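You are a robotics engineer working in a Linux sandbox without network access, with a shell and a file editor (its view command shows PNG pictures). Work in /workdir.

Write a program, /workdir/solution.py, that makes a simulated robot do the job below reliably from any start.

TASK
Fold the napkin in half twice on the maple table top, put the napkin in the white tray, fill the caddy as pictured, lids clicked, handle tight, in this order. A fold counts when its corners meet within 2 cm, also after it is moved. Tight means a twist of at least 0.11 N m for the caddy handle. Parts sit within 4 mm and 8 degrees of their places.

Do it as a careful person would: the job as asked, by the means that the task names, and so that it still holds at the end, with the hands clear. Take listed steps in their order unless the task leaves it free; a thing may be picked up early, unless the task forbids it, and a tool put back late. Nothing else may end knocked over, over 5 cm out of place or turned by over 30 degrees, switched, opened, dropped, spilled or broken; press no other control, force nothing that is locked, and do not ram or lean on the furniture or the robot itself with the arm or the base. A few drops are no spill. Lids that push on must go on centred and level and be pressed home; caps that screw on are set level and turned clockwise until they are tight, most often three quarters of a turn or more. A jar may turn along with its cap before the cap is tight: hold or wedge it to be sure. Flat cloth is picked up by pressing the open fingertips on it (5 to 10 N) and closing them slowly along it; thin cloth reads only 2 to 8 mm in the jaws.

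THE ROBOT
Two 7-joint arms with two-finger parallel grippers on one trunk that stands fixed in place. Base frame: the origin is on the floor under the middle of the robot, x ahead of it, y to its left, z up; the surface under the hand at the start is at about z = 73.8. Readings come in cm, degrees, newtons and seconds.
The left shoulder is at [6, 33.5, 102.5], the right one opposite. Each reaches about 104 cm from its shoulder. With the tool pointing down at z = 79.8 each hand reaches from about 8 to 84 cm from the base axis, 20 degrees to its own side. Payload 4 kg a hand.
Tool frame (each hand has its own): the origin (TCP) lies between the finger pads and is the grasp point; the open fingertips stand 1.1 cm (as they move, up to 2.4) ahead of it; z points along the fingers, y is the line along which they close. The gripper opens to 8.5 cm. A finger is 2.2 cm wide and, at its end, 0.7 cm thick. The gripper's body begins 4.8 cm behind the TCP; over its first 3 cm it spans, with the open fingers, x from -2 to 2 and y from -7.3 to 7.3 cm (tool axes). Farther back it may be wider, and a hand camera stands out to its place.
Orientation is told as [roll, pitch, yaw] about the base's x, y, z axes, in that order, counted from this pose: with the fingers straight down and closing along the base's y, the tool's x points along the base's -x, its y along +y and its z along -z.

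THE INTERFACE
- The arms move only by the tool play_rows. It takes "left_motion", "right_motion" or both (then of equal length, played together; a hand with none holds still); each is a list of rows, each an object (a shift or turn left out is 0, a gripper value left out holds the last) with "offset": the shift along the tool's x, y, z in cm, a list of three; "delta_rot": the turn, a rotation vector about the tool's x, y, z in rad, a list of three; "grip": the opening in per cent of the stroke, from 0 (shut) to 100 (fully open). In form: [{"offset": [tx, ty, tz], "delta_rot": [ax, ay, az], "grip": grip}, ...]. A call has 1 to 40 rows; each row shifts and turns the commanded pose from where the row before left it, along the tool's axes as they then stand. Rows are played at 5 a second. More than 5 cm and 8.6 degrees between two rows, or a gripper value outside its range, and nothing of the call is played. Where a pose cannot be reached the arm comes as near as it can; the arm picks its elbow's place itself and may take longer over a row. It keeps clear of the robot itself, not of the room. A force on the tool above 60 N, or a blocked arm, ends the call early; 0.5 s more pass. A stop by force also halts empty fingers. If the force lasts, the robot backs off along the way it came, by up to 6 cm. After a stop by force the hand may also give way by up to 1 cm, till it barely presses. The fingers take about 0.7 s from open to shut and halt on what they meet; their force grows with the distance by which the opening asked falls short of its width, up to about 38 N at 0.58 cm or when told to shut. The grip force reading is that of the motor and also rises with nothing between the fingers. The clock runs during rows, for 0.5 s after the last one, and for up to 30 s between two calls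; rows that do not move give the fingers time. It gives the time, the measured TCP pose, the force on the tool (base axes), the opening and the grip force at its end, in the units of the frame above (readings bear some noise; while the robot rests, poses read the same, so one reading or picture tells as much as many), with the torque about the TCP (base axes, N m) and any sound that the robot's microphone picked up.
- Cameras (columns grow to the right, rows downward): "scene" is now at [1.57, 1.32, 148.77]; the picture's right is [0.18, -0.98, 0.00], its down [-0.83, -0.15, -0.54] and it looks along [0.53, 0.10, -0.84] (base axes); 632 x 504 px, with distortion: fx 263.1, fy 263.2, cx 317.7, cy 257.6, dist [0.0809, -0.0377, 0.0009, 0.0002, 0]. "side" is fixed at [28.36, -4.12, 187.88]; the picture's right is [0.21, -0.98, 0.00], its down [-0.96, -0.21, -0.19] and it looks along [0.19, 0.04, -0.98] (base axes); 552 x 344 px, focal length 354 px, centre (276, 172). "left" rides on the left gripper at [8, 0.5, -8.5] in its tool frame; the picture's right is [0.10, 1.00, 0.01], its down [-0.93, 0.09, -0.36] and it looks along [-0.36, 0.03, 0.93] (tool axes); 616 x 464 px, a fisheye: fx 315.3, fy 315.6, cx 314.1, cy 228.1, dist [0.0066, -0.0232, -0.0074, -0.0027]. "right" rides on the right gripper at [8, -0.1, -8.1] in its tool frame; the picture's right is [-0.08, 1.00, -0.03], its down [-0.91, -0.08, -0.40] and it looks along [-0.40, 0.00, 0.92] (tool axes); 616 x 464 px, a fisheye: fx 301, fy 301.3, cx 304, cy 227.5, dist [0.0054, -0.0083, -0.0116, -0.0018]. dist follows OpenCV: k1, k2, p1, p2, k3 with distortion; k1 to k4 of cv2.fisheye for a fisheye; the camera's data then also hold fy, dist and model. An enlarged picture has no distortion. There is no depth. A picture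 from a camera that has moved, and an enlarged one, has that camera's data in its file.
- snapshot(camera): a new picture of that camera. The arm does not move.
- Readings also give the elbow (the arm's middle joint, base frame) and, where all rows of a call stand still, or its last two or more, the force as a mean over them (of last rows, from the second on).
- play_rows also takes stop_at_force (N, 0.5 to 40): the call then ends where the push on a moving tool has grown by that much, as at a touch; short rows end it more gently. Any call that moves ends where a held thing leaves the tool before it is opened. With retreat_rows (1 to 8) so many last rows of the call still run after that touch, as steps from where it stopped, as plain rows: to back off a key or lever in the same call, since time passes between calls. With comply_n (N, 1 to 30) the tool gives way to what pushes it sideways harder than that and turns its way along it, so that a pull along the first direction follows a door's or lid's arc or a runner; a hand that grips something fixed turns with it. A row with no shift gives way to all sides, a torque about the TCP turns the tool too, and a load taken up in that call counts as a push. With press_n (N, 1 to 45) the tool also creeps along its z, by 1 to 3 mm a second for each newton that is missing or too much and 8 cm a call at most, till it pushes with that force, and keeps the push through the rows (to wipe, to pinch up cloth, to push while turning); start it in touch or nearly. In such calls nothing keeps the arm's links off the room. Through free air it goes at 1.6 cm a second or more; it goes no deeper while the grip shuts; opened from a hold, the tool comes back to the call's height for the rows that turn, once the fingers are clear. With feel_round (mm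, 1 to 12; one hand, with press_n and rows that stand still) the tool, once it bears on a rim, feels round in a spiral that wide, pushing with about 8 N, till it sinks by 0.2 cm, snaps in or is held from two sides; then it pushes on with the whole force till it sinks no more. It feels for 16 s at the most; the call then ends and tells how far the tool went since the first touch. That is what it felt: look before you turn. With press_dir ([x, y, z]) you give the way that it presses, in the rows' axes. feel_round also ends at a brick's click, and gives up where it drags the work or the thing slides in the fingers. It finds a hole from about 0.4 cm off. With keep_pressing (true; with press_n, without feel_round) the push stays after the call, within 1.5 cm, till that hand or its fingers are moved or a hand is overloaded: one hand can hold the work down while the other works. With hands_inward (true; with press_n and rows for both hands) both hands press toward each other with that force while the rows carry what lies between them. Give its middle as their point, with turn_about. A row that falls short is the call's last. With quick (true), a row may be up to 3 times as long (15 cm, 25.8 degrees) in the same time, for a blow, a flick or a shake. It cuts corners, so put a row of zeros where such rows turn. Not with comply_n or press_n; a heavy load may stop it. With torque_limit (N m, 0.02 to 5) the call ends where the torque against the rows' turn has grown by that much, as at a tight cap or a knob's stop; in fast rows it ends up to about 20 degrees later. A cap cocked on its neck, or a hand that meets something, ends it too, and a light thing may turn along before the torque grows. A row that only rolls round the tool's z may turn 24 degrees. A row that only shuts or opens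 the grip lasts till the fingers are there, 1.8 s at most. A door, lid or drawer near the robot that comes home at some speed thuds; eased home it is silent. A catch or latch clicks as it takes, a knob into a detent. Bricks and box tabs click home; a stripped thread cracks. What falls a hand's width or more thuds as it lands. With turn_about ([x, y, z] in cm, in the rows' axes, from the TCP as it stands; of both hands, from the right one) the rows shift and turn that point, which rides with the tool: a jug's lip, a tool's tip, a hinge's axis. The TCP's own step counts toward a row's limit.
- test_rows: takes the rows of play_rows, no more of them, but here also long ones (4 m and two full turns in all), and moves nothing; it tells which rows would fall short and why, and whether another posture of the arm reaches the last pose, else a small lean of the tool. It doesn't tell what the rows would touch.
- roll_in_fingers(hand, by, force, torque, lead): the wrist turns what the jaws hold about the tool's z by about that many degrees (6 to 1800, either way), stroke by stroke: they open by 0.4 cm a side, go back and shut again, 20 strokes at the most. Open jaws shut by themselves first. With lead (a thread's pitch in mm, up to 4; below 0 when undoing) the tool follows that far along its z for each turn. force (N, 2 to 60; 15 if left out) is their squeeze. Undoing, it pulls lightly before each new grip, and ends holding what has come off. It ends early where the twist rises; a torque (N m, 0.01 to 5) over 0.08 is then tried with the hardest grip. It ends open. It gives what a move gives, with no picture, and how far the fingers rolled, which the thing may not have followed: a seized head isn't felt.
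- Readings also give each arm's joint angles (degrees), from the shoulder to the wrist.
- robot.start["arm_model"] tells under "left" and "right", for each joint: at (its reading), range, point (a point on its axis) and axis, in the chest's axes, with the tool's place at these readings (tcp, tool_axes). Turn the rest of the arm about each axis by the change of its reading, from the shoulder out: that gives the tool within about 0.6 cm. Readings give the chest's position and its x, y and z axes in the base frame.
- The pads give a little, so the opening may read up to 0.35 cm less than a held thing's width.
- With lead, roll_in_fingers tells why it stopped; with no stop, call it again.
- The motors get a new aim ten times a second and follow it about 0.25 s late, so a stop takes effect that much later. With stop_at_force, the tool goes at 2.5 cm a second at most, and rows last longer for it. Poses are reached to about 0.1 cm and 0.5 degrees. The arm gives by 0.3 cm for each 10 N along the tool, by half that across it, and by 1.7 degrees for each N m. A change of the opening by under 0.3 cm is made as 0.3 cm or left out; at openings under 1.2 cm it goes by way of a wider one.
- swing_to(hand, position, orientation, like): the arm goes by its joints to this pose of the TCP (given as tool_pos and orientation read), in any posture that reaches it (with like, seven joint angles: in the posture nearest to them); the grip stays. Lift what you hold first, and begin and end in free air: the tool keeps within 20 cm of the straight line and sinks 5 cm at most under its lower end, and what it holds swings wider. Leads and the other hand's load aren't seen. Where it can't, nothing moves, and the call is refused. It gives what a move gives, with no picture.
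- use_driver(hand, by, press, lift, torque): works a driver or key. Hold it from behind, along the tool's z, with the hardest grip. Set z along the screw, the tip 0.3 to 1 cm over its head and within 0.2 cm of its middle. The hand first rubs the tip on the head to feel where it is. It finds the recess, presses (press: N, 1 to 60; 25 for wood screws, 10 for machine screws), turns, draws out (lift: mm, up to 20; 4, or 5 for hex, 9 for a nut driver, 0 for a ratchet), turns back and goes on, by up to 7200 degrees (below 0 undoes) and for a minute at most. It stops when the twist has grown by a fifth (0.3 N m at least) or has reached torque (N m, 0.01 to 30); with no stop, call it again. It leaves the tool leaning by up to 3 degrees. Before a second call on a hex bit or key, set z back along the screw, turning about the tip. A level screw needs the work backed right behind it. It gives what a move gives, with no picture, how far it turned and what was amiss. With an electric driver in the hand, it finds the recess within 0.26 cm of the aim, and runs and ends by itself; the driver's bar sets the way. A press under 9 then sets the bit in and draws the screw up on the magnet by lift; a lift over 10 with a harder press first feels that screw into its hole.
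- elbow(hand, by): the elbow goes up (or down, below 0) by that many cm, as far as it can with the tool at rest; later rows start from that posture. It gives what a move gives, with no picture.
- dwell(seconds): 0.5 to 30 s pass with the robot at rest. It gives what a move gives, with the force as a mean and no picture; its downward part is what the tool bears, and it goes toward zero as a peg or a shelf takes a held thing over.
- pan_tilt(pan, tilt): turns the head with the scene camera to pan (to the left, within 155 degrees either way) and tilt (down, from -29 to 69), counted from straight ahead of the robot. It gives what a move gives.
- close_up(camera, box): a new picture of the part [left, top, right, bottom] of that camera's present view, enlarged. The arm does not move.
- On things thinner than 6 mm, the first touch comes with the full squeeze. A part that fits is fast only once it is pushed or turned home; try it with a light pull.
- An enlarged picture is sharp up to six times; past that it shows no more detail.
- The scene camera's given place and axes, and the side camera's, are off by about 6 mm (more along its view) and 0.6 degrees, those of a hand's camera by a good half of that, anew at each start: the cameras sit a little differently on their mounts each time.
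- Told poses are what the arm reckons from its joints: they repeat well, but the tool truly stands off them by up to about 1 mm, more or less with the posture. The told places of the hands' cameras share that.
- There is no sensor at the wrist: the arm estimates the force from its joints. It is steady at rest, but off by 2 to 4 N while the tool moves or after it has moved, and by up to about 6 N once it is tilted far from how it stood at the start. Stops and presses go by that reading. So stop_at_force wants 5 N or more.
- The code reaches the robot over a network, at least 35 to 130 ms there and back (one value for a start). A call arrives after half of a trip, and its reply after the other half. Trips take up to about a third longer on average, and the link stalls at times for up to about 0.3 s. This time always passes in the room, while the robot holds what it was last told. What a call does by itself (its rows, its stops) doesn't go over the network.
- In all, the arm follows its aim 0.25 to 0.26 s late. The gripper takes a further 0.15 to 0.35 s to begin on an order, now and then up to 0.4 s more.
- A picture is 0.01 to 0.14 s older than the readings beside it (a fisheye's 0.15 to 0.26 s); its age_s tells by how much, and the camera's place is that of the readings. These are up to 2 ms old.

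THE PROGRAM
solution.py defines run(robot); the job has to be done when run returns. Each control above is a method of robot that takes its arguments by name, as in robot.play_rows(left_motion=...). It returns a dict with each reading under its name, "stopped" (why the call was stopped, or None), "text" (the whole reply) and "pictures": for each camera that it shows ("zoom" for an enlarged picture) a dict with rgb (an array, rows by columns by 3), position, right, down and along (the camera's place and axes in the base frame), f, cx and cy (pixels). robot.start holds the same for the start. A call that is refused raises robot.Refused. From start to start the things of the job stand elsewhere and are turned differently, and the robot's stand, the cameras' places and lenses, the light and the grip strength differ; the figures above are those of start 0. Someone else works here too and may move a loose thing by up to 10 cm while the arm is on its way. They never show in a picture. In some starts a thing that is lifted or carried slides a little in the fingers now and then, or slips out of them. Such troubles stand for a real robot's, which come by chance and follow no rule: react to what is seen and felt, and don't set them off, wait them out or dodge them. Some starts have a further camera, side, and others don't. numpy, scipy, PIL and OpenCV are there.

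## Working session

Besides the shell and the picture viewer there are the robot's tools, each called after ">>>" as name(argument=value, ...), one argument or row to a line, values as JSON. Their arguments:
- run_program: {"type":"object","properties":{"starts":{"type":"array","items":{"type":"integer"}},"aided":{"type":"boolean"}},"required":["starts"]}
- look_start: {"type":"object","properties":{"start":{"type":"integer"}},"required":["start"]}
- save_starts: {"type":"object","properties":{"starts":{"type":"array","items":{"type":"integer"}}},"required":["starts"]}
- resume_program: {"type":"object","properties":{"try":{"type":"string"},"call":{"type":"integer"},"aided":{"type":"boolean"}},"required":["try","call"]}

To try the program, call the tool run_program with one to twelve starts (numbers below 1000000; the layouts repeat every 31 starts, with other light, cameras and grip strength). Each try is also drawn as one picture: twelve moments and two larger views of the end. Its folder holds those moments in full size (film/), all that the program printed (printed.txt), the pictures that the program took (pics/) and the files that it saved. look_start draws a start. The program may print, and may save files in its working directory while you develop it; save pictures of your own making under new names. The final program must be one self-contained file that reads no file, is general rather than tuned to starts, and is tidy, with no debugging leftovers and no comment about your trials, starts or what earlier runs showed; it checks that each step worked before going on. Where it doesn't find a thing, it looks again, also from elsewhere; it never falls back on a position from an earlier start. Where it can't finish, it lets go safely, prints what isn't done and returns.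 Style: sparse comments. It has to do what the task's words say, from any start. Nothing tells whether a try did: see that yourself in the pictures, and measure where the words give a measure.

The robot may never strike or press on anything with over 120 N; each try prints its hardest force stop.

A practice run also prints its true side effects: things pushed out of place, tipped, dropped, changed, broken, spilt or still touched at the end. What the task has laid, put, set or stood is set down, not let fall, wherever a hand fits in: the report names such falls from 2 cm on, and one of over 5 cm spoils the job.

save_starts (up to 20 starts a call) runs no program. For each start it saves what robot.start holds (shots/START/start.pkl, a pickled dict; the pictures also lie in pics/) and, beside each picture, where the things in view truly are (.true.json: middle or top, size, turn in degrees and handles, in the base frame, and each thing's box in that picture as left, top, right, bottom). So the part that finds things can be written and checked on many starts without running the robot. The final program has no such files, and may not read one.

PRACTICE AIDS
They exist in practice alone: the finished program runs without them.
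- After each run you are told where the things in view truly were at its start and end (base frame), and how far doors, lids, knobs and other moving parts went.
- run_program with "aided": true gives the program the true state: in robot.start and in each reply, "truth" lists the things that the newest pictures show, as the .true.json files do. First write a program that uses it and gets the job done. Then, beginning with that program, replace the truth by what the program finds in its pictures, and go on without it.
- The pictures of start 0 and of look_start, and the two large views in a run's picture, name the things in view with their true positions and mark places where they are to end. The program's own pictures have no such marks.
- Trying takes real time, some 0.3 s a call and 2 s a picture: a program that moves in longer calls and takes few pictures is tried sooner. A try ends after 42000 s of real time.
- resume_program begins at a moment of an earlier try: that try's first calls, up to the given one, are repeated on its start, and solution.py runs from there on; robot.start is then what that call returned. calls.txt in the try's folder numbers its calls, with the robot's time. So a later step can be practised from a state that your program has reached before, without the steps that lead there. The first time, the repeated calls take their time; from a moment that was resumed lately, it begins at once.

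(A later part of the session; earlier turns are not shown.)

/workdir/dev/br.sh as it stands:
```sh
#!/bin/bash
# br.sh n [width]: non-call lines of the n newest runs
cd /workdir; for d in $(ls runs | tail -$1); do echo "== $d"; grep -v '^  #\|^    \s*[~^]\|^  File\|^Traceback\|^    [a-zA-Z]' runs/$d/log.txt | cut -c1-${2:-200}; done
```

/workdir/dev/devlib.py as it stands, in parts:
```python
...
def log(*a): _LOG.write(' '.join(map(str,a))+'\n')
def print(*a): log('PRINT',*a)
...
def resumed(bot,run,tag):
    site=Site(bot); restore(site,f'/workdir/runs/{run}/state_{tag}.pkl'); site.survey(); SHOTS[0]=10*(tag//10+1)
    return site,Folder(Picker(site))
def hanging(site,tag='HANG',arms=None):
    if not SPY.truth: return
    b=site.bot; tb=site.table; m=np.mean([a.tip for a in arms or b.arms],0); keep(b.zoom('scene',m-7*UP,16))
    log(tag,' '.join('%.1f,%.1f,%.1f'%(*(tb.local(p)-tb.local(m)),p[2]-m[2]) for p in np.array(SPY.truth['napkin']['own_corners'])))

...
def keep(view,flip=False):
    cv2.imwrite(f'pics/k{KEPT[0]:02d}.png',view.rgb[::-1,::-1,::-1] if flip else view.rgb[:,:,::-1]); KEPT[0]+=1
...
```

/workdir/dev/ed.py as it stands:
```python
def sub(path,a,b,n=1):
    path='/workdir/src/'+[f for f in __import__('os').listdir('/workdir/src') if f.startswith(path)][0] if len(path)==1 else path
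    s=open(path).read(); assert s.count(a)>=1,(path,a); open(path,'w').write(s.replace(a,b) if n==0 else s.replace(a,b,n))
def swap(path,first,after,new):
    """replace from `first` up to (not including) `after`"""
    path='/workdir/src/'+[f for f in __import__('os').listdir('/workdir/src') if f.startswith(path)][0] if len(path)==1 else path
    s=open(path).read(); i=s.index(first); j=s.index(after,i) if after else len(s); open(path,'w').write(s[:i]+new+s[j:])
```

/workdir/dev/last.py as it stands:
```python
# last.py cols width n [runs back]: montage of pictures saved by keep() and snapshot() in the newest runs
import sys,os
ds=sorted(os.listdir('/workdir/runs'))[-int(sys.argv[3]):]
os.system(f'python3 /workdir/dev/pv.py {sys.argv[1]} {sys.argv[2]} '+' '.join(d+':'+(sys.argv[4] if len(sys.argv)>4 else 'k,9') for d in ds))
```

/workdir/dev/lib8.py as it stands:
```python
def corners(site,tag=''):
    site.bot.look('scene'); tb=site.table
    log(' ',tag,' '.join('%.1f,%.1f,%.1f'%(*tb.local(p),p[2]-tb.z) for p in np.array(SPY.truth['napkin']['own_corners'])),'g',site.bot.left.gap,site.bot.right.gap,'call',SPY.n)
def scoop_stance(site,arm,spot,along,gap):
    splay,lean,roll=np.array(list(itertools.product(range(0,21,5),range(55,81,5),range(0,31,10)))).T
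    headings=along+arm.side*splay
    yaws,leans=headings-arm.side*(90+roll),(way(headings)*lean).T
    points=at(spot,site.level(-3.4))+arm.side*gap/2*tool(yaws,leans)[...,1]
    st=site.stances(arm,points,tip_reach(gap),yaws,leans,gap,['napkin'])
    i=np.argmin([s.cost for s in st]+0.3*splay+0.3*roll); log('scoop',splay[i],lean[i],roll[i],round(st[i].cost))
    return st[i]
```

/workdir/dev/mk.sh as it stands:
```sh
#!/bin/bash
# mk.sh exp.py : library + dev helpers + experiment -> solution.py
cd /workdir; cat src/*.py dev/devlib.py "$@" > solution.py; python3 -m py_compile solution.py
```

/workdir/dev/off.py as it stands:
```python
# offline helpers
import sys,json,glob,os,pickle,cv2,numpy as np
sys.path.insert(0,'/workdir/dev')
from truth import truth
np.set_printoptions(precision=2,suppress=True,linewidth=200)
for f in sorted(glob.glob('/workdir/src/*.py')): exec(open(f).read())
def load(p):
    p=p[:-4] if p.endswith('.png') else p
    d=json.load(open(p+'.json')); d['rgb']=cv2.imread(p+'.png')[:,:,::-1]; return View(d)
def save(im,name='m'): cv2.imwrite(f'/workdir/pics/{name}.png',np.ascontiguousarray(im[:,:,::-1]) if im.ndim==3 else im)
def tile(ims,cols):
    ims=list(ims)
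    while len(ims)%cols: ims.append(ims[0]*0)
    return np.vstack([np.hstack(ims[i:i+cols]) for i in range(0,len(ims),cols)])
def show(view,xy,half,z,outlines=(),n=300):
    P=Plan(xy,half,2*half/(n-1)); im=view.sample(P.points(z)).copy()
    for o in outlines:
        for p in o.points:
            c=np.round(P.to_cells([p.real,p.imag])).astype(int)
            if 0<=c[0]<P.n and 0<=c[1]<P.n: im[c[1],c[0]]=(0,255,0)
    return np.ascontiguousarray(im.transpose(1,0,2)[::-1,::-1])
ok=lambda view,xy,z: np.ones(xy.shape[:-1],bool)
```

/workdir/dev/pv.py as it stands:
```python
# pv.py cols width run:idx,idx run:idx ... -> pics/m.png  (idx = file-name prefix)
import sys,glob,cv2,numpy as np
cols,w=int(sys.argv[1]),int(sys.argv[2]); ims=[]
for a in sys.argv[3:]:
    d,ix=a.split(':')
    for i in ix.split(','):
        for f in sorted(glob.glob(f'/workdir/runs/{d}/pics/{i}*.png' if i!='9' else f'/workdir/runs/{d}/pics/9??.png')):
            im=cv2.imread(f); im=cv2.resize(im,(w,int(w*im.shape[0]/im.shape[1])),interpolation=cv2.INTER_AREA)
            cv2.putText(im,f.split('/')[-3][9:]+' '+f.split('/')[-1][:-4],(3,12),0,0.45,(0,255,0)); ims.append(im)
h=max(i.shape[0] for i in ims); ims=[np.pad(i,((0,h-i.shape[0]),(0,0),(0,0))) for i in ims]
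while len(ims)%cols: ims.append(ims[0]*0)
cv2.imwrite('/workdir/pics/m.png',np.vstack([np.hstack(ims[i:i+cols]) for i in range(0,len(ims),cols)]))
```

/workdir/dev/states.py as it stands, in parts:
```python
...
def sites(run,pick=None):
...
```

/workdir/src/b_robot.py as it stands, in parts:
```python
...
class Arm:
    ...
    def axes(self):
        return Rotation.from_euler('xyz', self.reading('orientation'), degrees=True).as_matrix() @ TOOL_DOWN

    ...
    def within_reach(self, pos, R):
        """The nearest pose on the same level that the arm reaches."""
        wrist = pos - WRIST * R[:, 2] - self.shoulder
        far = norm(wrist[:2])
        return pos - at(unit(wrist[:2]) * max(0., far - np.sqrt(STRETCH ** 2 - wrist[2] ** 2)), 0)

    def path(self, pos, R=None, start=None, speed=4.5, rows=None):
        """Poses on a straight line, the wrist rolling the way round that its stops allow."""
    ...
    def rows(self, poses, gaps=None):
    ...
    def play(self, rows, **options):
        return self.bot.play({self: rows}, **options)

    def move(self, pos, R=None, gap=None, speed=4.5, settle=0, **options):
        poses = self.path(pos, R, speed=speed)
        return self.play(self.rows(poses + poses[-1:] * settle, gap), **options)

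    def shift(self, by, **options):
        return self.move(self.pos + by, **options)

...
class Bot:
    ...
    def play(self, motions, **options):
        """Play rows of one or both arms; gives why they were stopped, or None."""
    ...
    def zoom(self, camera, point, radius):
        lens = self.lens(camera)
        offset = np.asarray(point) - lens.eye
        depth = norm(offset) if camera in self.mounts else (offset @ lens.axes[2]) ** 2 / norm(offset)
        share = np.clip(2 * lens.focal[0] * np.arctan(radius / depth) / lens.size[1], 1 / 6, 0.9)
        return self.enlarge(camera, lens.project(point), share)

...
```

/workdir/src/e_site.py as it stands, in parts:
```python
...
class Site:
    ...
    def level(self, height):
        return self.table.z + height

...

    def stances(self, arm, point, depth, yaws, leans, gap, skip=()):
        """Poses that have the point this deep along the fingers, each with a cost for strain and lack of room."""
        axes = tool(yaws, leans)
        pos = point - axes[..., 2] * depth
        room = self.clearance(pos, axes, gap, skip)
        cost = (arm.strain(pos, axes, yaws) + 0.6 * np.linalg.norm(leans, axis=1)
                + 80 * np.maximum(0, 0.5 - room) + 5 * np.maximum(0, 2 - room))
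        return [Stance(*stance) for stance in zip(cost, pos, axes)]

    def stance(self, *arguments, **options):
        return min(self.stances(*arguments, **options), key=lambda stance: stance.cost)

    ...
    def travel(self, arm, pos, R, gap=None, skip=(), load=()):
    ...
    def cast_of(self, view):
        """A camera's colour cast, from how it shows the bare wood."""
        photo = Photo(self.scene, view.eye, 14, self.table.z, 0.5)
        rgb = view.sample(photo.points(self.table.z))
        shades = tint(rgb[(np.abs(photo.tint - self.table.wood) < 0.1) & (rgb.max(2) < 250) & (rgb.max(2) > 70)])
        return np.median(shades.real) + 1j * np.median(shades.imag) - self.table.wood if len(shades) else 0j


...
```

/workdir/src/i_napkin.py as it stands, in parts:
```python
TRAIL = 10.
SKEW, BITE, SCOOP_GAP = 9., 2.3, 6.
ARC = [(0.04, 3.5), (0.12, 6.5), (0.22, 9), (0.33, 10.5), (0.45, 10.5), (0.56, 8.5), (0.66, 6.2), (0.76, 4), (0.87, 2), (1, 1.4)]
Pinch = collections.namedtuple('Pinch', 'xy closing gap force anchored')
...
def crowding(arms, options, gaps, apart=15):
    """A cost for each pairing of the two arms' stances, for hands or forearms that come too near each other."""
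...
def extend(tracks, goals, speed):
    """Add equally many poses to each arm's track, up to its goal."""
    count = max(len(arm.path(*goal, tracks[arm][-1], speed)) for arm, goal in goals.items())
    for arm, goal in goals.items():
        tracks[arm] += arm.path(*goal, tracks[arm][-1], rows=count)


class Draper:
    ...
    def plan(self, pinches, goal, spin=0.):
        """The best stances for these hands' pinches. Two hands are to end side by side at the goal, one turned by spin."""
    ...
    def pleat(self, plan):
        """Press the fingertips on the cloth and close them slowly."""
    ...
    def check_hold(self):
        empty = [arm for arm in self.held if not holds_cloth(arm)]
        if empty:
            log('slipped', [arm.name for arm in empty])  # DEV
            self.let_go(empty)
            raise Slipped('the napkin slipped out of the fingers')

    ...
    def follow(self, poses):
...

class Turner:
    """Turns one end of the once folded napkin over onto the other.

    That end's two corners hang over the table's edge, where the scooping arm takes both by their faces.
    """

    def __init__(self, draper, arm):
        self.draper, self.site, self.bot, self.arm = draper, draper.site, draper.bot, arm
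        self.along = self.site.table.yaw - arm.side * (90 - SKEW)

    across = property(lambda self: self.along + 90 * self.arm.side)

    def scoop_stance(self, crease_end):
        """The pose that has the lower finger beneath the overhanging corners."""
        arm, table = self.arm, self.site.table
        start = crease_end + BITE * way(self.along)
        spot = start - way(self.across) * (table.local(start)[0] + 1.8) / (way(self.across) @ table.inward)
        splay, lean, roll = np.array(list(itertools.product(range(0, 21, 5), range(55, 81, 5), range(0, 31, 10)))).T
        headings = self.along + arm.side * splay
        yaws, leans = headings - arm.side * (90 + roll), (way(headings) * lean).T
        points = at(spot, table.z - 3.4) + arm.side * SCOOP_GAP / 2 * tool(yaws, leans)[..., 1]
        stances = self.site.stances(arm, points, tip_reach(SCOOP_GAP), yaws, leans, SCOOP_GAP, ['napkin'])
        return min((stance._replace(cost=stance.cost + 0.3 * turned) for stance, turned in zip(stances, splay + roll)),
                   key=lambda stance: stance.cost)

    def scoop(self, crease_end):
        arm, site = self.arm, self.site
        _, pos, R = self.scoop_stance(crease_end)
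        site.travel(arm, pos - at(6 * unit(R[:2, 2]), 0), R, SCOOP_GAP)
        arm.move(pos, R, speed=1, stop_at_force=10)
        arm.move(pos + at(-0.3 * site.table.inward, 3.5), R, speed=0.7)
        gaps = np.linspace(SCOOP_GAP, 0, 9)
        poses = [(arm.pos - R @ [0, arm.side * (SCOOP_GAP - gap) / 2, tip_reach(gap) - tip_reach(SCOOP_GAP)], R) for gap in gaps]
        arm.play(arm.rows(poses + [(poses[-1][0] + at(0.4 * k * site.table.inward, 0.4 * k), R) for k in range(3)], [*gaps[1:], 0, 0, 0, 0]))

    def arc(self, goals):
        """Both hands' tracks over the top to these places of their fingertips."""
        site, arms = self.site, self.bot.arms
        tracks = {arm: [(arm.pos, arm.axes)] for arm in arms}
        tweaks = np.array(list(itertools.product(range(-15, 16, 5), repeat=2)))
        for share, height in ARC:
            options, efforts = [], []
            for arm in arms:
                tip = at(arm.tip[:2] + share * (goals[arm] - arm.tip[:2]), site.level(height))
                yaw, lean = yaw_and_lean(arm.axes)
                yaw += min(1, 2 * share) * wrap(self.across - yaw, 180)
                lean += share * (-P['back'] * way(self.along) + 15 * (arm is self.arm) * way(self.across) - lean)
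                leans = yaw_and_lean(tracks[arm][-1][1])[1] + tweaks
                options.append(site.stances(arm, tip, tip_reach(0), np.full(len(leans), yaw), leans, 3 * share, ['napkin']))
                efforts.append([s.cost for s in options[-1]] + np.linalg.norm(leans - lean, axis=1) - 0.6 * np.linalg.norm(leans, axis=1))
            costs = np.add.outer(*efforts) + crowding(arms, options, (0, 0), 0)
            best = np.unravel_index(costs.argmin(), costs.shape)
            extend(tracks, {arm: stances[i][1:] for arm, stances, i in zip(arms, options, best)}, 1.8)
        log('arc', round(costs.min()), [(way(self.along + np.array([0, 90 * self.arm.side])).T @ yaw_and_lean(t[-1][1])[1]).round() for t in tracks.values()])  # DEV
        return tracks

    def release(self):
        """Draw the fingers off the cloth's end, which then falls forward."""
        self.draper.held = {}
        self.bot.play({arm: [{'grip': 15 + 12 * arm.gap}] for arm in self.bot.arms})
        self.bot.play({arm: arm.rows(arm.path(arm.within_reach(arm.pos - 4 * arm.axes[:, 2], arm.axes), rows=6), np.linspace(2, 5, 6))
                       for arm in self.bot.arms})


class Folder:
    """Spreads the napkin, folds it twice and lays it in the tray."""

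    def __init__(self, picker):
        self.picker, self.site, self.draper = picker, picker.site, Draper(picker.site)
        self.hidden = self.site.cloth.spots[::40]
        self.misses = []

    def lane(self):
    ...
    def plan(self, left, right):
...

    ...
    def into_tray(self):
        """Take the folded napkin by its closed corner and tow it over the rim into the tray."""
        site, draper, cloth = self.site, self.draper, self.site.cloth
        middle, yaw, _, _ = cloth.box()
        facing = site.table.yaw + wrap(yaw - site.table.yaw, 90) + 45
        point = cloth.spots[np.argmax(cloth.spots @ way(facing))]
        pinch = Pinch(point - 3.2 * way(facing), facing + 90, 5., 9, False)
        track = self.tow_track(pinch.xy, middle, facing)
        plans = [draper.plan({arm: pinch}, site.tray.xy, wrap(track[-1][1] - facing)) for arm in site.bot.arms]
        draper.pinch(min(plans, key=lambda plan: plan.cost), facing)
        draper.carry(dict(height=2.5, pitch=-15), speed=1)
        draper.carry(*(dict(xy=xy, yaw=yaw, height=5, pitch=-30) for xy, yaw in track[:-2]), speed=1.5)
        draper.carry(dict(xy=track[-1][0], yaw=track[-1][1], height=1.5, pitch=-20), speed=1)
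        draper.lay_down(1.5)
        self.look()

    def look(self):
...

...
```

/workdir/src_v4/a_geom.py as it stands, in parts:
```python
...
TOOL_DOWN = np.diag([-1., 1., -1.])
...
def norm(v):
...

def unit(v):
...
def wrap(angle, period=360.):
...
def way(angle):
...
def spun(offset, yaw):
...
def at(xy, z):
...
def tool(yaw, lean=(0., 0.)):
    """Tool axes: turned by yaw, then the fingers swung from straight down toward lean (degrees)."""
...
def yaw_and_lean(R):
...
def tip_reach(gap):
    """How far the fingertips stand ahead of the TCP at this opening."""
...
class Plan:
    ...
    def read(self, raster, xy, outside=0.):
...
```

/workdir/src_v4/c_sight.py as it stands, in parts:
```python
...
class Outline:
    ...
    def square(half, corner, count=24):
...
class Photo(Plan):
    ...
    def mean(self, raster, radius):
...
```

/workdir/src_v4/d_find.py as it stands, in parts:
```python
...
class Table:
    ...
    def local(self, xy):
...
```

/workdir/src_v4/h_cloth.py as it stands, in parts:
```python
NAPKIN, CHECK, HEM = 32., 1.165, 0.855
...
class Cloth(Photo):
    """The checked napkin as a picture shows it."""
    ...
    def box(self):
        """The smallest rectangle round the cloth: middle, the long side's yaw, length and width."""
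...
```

```bash
cd /workdir; dev/br.sh 1; python3 dev/last.py 4 330 1 k
```

```text
== 066_start25
  shut 2.4,25.8,0.4 -2.3,57.2,2.0 -2.1,57.8,2.4 2.3,26.8,0.5 g 0.2 3.19 call 162
  pinched 2.6,26.3,0.4 -2.2,57.2,2.0 -2.0,57.8,2.4 2.6,27.2,0.5 g 0.2 0.64 call 167
target [ 2.62 26.32] [18.18 28.84] 0.5635392189493214
arc 21 [array([-21.,  27.]), array([-27.,  -5.])]
  down 3.4,24.2,0.3 1.7,28.6,3.2 2.1,28.5,3.6 3.4,25.2,0.4 g 0.2 0.33 call 171
  off 3.3,24.2,0.1 2.1,27.0,1.3 2.5,26.1,0.3 3.3,25.2,0.2 g 4.99 5.04 call 175
NAP 20 call 186 0.27 3.3,24.2,0.1 2.1,27.0,1.3 2.5,26.1,0.3 3.3,25.2,0.2 near [0.9 1.4 1.2 0.9] spread 3.3 box 17.6 17.0
```

View /workdir/pics/m.png

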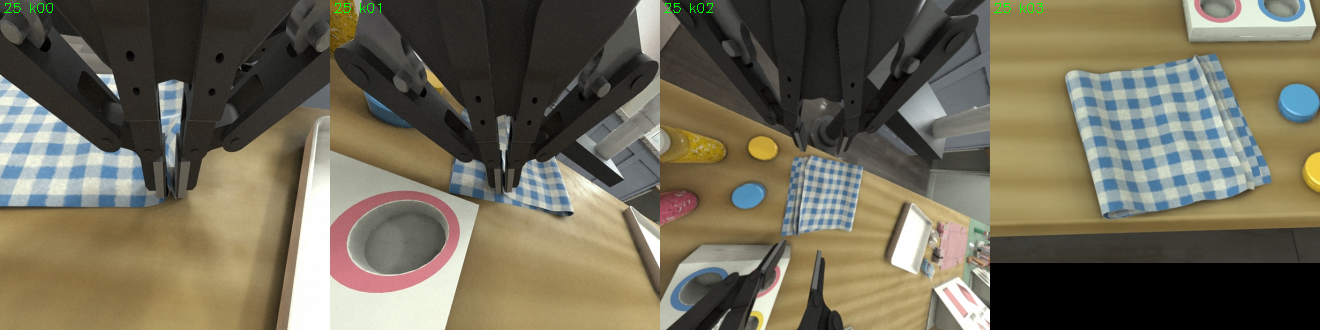

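```bash
cd /workdir && python3 - <<'E'
exec(open('dev/ed.py').read())
swap('i','SKEW, BITE, SCOOP_GAP','\nPinch = ','''SKEW, BITE, SCOOP_GAP, STRIP_WIDTH = 9., 2.3, 6., 15.6
RISE = [(0.02, 4), (0.08, 7.3), (0.17, 10), (0.29, 11.8), (0.42, 12.5), (0.55, 12), (0.68, 9)]
FALL = [(0.8, 5.8), (0.91, 3), (1, 1.4)]
''')
swap('i','class Turner:','class Folder:','''class Turner:
    """Turns one end of the once folded napkin over onto the other.

    That end's two corners hang over the table's edge, where one hand takes both by their faces.
    Places on the strip are told along it and across it from those corners.
    """

    def __init__(self, draper, arm, corner, yaw):
        self.draper, self.site, self.bot = draper, draper.site, draper.bot
        self.arm, self.corner, self.yaw = arm, corner, yaw
        self.frame = way(yaw + np.array([0, 90 * arm.side])).T

    def scoop_stance(self):
        """The pose that has the lower finger beneath the overhanging corners."""
        arm, table = self.arm, self.site.table
        start = self.corner + BITE * self.frame[0]
        spot = start - self.frame[1] * (table.local(start)[0] + 1.8) / (self.frame[1] @ table.inward)
        splay, lean, roll = np.array(list(itertools.product(range(0, 21, 5), range(55, 81, 5), range(0, 31, 10)))).T
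        headings = self.yaw + arm.side * splay
        yaws, leans = headings - arm.side * (90 + roll), (way(headings) * lean).T
        points = at(spot, table.z - 3.4) + arm.side * SCOOP_GAP / 2 * tool(yaws, leans)[..., 1]
        stances = self.site.stances(arm, points, tip_reach(SCOOP_GAP), yaws, leans, SCOOP_GAP, ['napkin'])
        return min((stance._replace(cost=stance.cost + 0.3 * turned) for stance, turned in zip(stances, splay + roll)),
                   key=lambda stance: stance.cost)

    def crease_hold(self):
        pinch = Pinch(self.corner + (1.75, STRIP_WIDTH - 0.8) @ self.frame, self.yaw, 4.7, 10, True)
        return self.draper.plan({self.arm.other: pinch}, pinch.xy + 26 * self.frame[0])

    def scoop(self):
        arm, site = self.arm, self.site
        _, pos, R = self.scoop_stance()
        site.travel(arm, pos - at(6 * unit(R[:2, 2]), 0), R, SCOOP_GAP)
        arm.move(pos, R, speed=1, stop_at_force=10)
        arm.move(pos + at(-0.3 * site.table.inward, 3.5), R, speed=0.7)
        gaps = np.linspace(SCOOP_GAP, 0, 9)
        poses = [(arm.pos - R @ [0, arm.side * (SCOOP_GAP - gap) / 2, tip_reach(gap) - tip_reach(SCOOP_GAP)], R) for gap in gaps]
        arm.play(arm.rows(poses, [*gaps[1:], 0]) + [{'grip': 0}])

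    def sighted(self, corner):
        """Where the hand's camera shows this corner of the half that lies on the table."""
        site, name = self.site, self.arm.name
        view = self.bot.zoom(name, at(corner, site.table.z), 11)
        view.white = site.cast_of(view)
        spots = Cloth(site, view, corner, 7).spots
        return spots[np.argmax(spots @ (self.frame[0] - self.frame[1]))] if len(spots) > 300 else corner

    def carry(self, starts, goals, legs):
        """Move both hands' fingertips through these shares of their way and heights, leaning back more and more."""
        site, arms = self.site, self.bot.arms
        tracks = {arm: [(arm.pos, arm.axes)] for arm in arms}
        tweaks = np.array(list(itertools.product(range(-15, 16, 5), repeat=2)))
        for share, height in legs:
            options, costs = [], []
            for arm in arms:
                xy, yaw, lean = starts[arm]
                tip = at(xy + share * (goals[arm] - xy), site.level(height))
                yaws = np.full(len(tweaks), yaw + min(1, 2 * share) * wrap(self.yaw + 90 - yaw, 180))
                lean = lean + share * ((-25, 15 * (arm is self.arm)) @ self.frame - lean)
                leans = yaw_and_lean(tracks[arm][-1][1])[1] + tweaks
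                options.append(site.stances(arm, tip, tip_reach(0), yaws, leans, 3 * share, ['napkin'], lean))
                costs.append([stance.cost for stance in options[-1]])
            costs = np.add.outer(*costs) + crowding(arms, options, (0, 0), 0)
            best = np.unravel_index(costs.argmin(), costs.shape)
            extend(tracks, {arm: stances[i][1:] for arm, stances, i in zip(arms, options, best)}, 1.8)
        log('arc', round(costs.min()), [(self.frame @ yaw_and_lean(t[-1][1])[1]).round().tolist() for t in tracks.values()])  # DEV
        self.draper.follow(tracks)

    def release(self):
        """Draw the fingers off the cloth's end, which then falls forward."""
        arms, self.draper.held = self.bot.arms, {}
        self.bot.play({arm: [{'grip': 15 + 12 * arm.gap}] for arm in arms})
        tracks = {arm: arm.path(arm.within_reach(arm.pos - 4 * arm.axes[:, 2], arm.axes), rows=6) for arm in arms}
        self.bot.play({arm: arm.rows(track, np.linspace(2, 5, 6)) for arm, track in tracks.items()})

    def turn_over(self):
        arm, other = self.arm, self.arm.other
        self.scoop()
        bites = {arm: (-3.2, (arm.tip[:2] - self.corner) @ self.frame[1] + 0.2), other: (-3.8, STRIP_WIDTH - 1)}
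        arm.shift(at(0.8 * self.frame[1], 0.8))
        self.draper.pleat(self.crease_hold())
        corners(self.site, 'held')  # DEV
        self.draper.held = dict.fromkeys(self.bot.arms, TOOL_DOWN)
        self.draper.check_hold()
        starts = {hand: (hand.tip[:2], *yaw_and_lean(hand.axes)) for hand in self.bot.arms}
        target = self.corner + (NAPKIN + 0.2) * self.frame[0]
        for legs in (RISE, FALL):
            target = self.sighted(target) if legs is FALL else target
            log('target', self.site.table.local(target).round(1))  # DEV
            self.carry(starts, {hand: target + bite @ self.frame for hand, bite in bites.items()}, legs)
            corners(self.site, 'leg')  # DEV
        self.release()


''')
sub('e','''    def stances(self, arm, point, depth, yaws, leans, gap, skip=()):''','''    def stances(self, arm, point, depth, yaws, leans, gap, skip=(), best_lean=0.):''')
sub('e','0.6 * np.linalg.norm(leans, axis=1)','0.6 * np.linalg.norm(leans - best_lean, axis=1)')
s=open('dev/lib8.py').read()
open('dev/devlib.py','a').write(s[:s.index('def scoop_stance')].replace("    site.bot.look('scene'); tb","    if not SPY.truth: return\n    site.bot.look('scene'); tb"))
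E
cat > dev/t9.py <<'E'
@guarded
def run(bot):
    site,F=resumed(bot,'062_start25',10); tb=site.table; L,R=bot.arms; D=F.draper
    middle,yaw,length,width=site.cloth.box(); yaw=tb.yaw-90+wrap(yaw-tb.yaw+90,180)
    T=Turner(D,L,middle+spun((0.3-length/2,width/2-0.6-STRIP_WIDTH),yaw),yaw)
    T.turn_over(); F.look(); F.into_tray()
    keep(bot.zoom('scene',at(site.tray.xy,tb.z),14))
E
dev/mk.sh dev/t9.py
```

```text
(no output)
```

>>> resume_program(
  try="062_start25",
  call=149,
  aided=true,
)

```text
start 25: the program ran to its end; ended at 351 s after 48 calls; force stops 0; side effects: none; picture: runs/067_start25/film.png
truly, at the start (base frame, cm): napkin middle [69.4, 0.8, 76.4], its own corners [[61.2, 11.2, 76.5], [64.7, 2.5, 74.4], [81.5, -6.9, 74.4], [66.6, 1.4, 74.6]], 24% lying open; maple table top top [74.7, 38.1, 74.3], turned -88.0 degrees; tray top [57.7, 28.6, 74.7], turned -103.0 degrees; sprinkle caddy middle [69.8, -22.6, 76.1], turned -88.0 degrees; pink sprinkle shaker middle [58.1, -33.7, 77.3], turned 103.0 degrees; blue sprinkle shaker middle [74.8, -35.1, 77.3], turned -36.0 degrees; yellow sprinkle shaker middle [56.5, -19.1, 77.3], turned 103.0 degrees; purple sprinkle shaker middle [63.5, -42.0, 77.3], turned -84.0 degrees; pink shaker lid middle [54.5, -39.3, 75.0], turned 60.0 degrees; blue shaker lid middle [49.3, -6.8, 75.0], turned 97.0 degrees; yellow shaker lid middle [46.8, -27.5, 75.0], turned 123.0 degrees; purple shaker lid middle [46.4, -13.9, 75.0], turned 161.0 degrees; caddy handle middle [88.5, -41.1, 75.7], turned -16.0 degrees; white tray middle [57.7, 28.6, 75.3], turned -103.0 degrees; white pack middle [56.5, 47.1, 75.3], turned -110.0 degrees
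truly, at the end (base frame, cm): napkin middle [51.9, -12.2, 74.7], its own corners [[45.2, -20.7, 74.4], [45.3, -19.8, 75.3], [45.8, -21.1, 74.4], [45.2, -19.8, 74.5]], 26% lying open; maple table top top [74.7, 38.1, 74.3], turned -88.0 degrees; tray top [57.7, 28.6, 74.7], turned -103.0 degrees; sprinkle caddy middle [69.8, -22.6, 76.1], turned -88.0 degrees; pink sprinkle shaker middle [58.1, -33.7, 77.3], turned 103.0 degrees; blue sprinkle shaker middle [74.8, -35.1, 77.3], turned -36.0 degrees; yellow sprinkle shaker middle [50.1, -33.6, 77.3], turned 93.0 degrees; purple sprinkle shaker middle [63.5, -42.0, 77.3], turned -84.0 degrees; pink shaker lid middle [54.5, -39.3, 75.0], turned 60.0 degrees; blue shaker lid middle [54.8, -26.4, 75.0], turned 127.0 degrees; yellow shaker lid middle [46.8, -27.5, 75.0], turned 123.0 degrees; purple shaker lid middle [67.2, -35.0, 75.0], turned 171.0 degrees; caddy handle middle [88.5, -41.1, 75.7], turned -16.0 degrees; pink pack middle [52.1, 58.1, 75.3], turned -86.0 degrees; white pack middle [56.5, 47.1, 75.3], turned -110.0 degrees; pink pretzel box left front ear middle [49.0, 71.9, 74.4], turned to -0.0 degrees (shut 90.0, open 0.0)
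truly, parts that move: pink pretzel box left front ear turns from 90 (shut) to 0 (open) degrees: -0 at the start, -0 to -0 on the way, -0 at the end
```

```bash
cd /workdir; dev/br.sh 1; python3 dev/last.py 3 400 1
```

```text
== 067_start25
  held 2.5,26.3,0.4 -2.2,57.3,1.9 -2.0,58.0,2.3 2.6,27.3,0.5 g 0.2 0.77 call 167
target [ 2.3 25.9]
arc 7 [[7.0, 12.0], [-21.0, -0.0]]
  leg 2.6,26.3,0.4 0.4,37.7,11.0 0.6,37.7,11.6 2.6,27.2,0.5 g 0.2 0.33 call 169
target [ 2.4 25.8]
arc 14 [[-20.0, 33.0], [-25.0, 1.0]]
  leg 3.3,25.9,0.6 1.7,28.2,3.2 2.1,28.2,3.6 3.1,26.8,0.6 g 0.2 0.33 call 172
NAP 20 call 184 0.26 3.0,25.8,0.1 2.0,26.5,1.0 2.7,25.6,0.1 2.9,26.7,0.3 near [0.4 1.2 0.4 0.9] spread 1.5 box 17.4 16.5
pinched 2 [('left', [14.6, 41.2], 0.0)]
<run_path>.Missed: the fingers did not catch the napkin
```

View /workdir/pics/m.png

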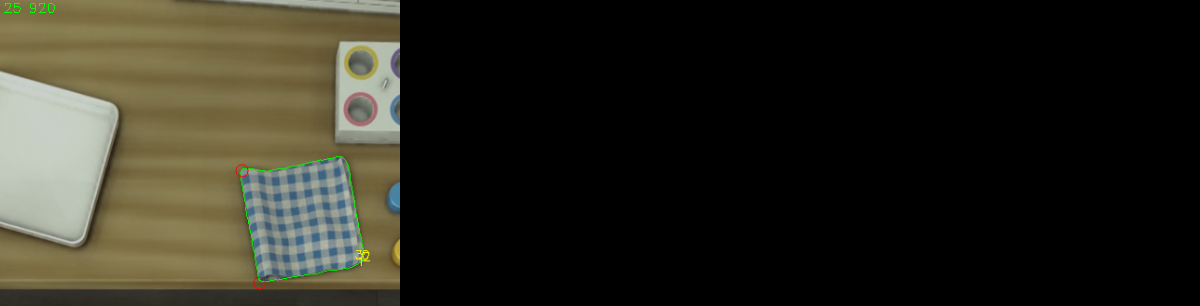

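```bash
cd /workdir
cat > dev/q4.py <<'E'
exec(open('/workdir/dev/states.py').read())
for run in ('067_start25','065_start25','066_start25'):
  for j,site in sites(run,[1]):
    c=site.cloth; tb=site.table; m,yaw,a,b=c.box(); yaw=tb.yaw+wrap(yaw-tb.yaw,90)
    fr=way(yaw+np.array([0,90])); p=c.spots@fr; tip=p[np.argmin(p.sum(1))]
    print(run,yaw-tb.yaw,'centroid',p.mean(0)-tip,'box',m@fr-tip,'ext',p.min(0)-tip,p.max(0)-tip,np.sqrt(c.area),tb.local(fr@tip))
E
python3 dev/q4.py; grep -n "close_up\|snapshot" runs/067_start25/calls.txt | tail -3
```

```text
067_start25 9.274758055588649 centroid [7.69 7.79] box [7.94 7.72] ext [-0.75 -0.54] [16.64 15.97] 16.49249829467931 [ 2.72 25.73]
065_start25 7.465003683945583 centroid [6.91 8.65] box [7.15 8.27] ext [-1.7  -0.38] [16.   16.92] 16.755073858386897 [ 3.57 24.49]
066_start25 9.571249678513453 centroid [7.54 8.17] box [7.84 7.97] ext [-0.98 -0.53] [16.66 16.47] 16.674306582284014 [ 3.27 24.5 ]
184:184 304.3 s close_up
185:185 304.3 s close_up
186:186 304.4 s close_up
```

```bash
cd /workdir && python3 - <<'E'
exec(open('dev/ed.py').read())
sub('i','''        middle, yaw, _, _ = cloth.box()
        facing = site.table.yaw + wrap(yaw - site.table.yaw, 90) + 45
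        point = cloth.spots[np.argmax(cloth.spots @ way(facing))]
        pinch = Pinch(point - 3.2 * way(facing), facing + 90, 5., 9, False)
''','''        middle = cloth.spots.mean(0)
        facing = site.table.yaw + wrap(cloth.box()[1] - site.table.yaw, 90) + 45
        pinch = Pinch(middle + 8.4 * way(facing), facing + 90, 5.4, 10, False)
''')
E
cat > dev/t4.py <<'E'
@guarded
def run(bot):
    site,F=resumed(bot,'067_start25',20); tb=site.table; L,R=bot.arms; D=F.draper
    old=D.carry
    def carry(*a,**k):
        old(*a,**k); A=next(iter(D.held)); corners(site); keep(bot.zoom('scene',A.tip,20))
    D.carry=carry
    F.into_tray()
    keep(bot.zoom('scene',at(site.tray.xy,tb.z),14))
E
dev/mk.sh dev/t4.py
```

```text
(no output)
```

>>> resume_program(
  try="067_start25",
  call=186,
  aided=true,
)

```text
start 25: the program ran to its end; ended at 376 s after 44 calls; force stops 0; side effects: none; picture: runs/068_start25/film.png
truly, at the start (base frame, cm): napkin middle [69.4, 0.8, 76.4], its own corners [[61.2, 11.2, 76.5], [64.7, 2.5, 74.4], [81.5, -6.9, 74.4], [66.6, 1.4, 74.6]], 24% lying open; maple table top top [74.7, 38.1, 74.3], turned -88.0 degrees; tray top [57.7, 28.6, 74.7], turned -103.0 degrees; sprinkle caddy middle [69.8, -22.6, 76.1], turned -88.0 degrees; pink sprinkle shaker middle [58.1, -33.7, 77.3], turned 103.0 degrees; blue sprinkle shaker middle [74.8, -35.1, 77.3], turned -36.0 degrees; yellow sprinkle shaker middle [56.5, -19.1, 77.3], turned 103.0 degrees; purple sprinkle shaker middle [63.5, -42.0, 77.3], turned -84.0 degrees; pink shaker lid middle [54.5, -39.3, 75.0], turned 60.0 degrees; blue shaker lid middle [49.3, -6.8, 75.0], turned 97.0 degrees; yellow shaker lid middle [46.8, -27.5, 75.0], turned 123.0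 degrees; purple shaker lid middle [46.4, -13.9, 75.0], turned 161.0 degrees; caddy handle middle [88.5, -41.1, 75.7], turned -16.0 degrees; white tray middle [57.7, 28.6, 75.3], turned -103.0 degrees; white pack middle [56.5, 47.1, 75.3], turned -110.0 degrees
truly, at the end (base frame, cm): napkin middle [59.6, 26.9, 75.2], its own corners [[64.6, 16.4, 75.4], [62.3, 18.9, 75.5], [65.1, 18.2, 75.1], [63.9, 16.7, 75.3]], 27% lying open; maple table top top [74.7, 38.1, 74.3], turned -88.0 degrees; tray top [57.7, 28.6, 74.7], turned -103.0 degrees; sprinkle caddy middle [69.8, -22.6, 76.1], turned -88.0 degrees; pink sprinkle shaker middle [58.1, -33.7, 77.3], turned 103.0 degrees; blue sprinkle shaker middle [74.8, -35.1, 77.3], turned -36.0 degrees; yellow sprinkle shaker middle [50.1, -33.6, 77.3], turned 93.0 degrees; purple sprinkle shaker middle [63.5, -42.0, 77.3], turned -84.0 degrees; pink shaker lid middle [54.5, -39.3, 75.0], turned 60.0 degrees; blue shaker lid middle [54.8, -26.4, 75.0], turned 127.0 degrees; yellow shaker lid middle [46.8, -27.5, 75.0], turned 123.0 degrees; purple shaker lid middle [67.2, -35.0, 75.0], turned 171.0 degrees; caddy handle middle [88.5, -41.1, 75.7], turned -16.0 degrees; pink pack middle [52.1, 58.1, 75.3], turned -86.0 degrees; white pack middle [56.5, 47.1, 75.3], turned -110.0 degrees; pink pretzel box left front ear middle [49.0, 71.9, 74.4], turned to -0.0 degrees (shut 90.0, open 0.0)
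truly, parts that move: pink pretzel box left front ear turns from 90 (shut) to 0 (open) degrees: -0 at the start, -0 to -0 on the way, -0 at the end
```

```bash
cd /workdir; dev/br.sh 1; python3 dev/last.py 3 400 1 k
```

```text
== 068_start25
pinched 2 [('left', [14.0, 41.5], 0.15)]
   2.5,26.6,0.1 2.6,28.0,0.9 3.1,26.3,0.1 2.6,27.6,0.2 g 0.15 5.04 call 203
   23.5,60.1,3.1 21.8,62.9,3.0 24.5,61.5,2.7 22.9,60.7,3.0 g 0.15 5.04 call 207
   23.5,62.4,1.1 21.3,65.0,1.2 24.1,64.1,0.8 22.8,62.7,1.0 g 0.15 5.04 call 210
   23.5,62.4,1.1 21.3,65.0,1.2 24.1,64.1,0.9 22.8,62.7,1.0 g 0.15 5.04 call 213
NAP 30 call 227 0.27 23.5,62.4,1.1 21.3,65.0,1.2 24.1,64.1,0.8 22.8,62.7,1.0 near [0.8 2.7 1.9 0.8] spread 3.4 box 17.2 17.0
```

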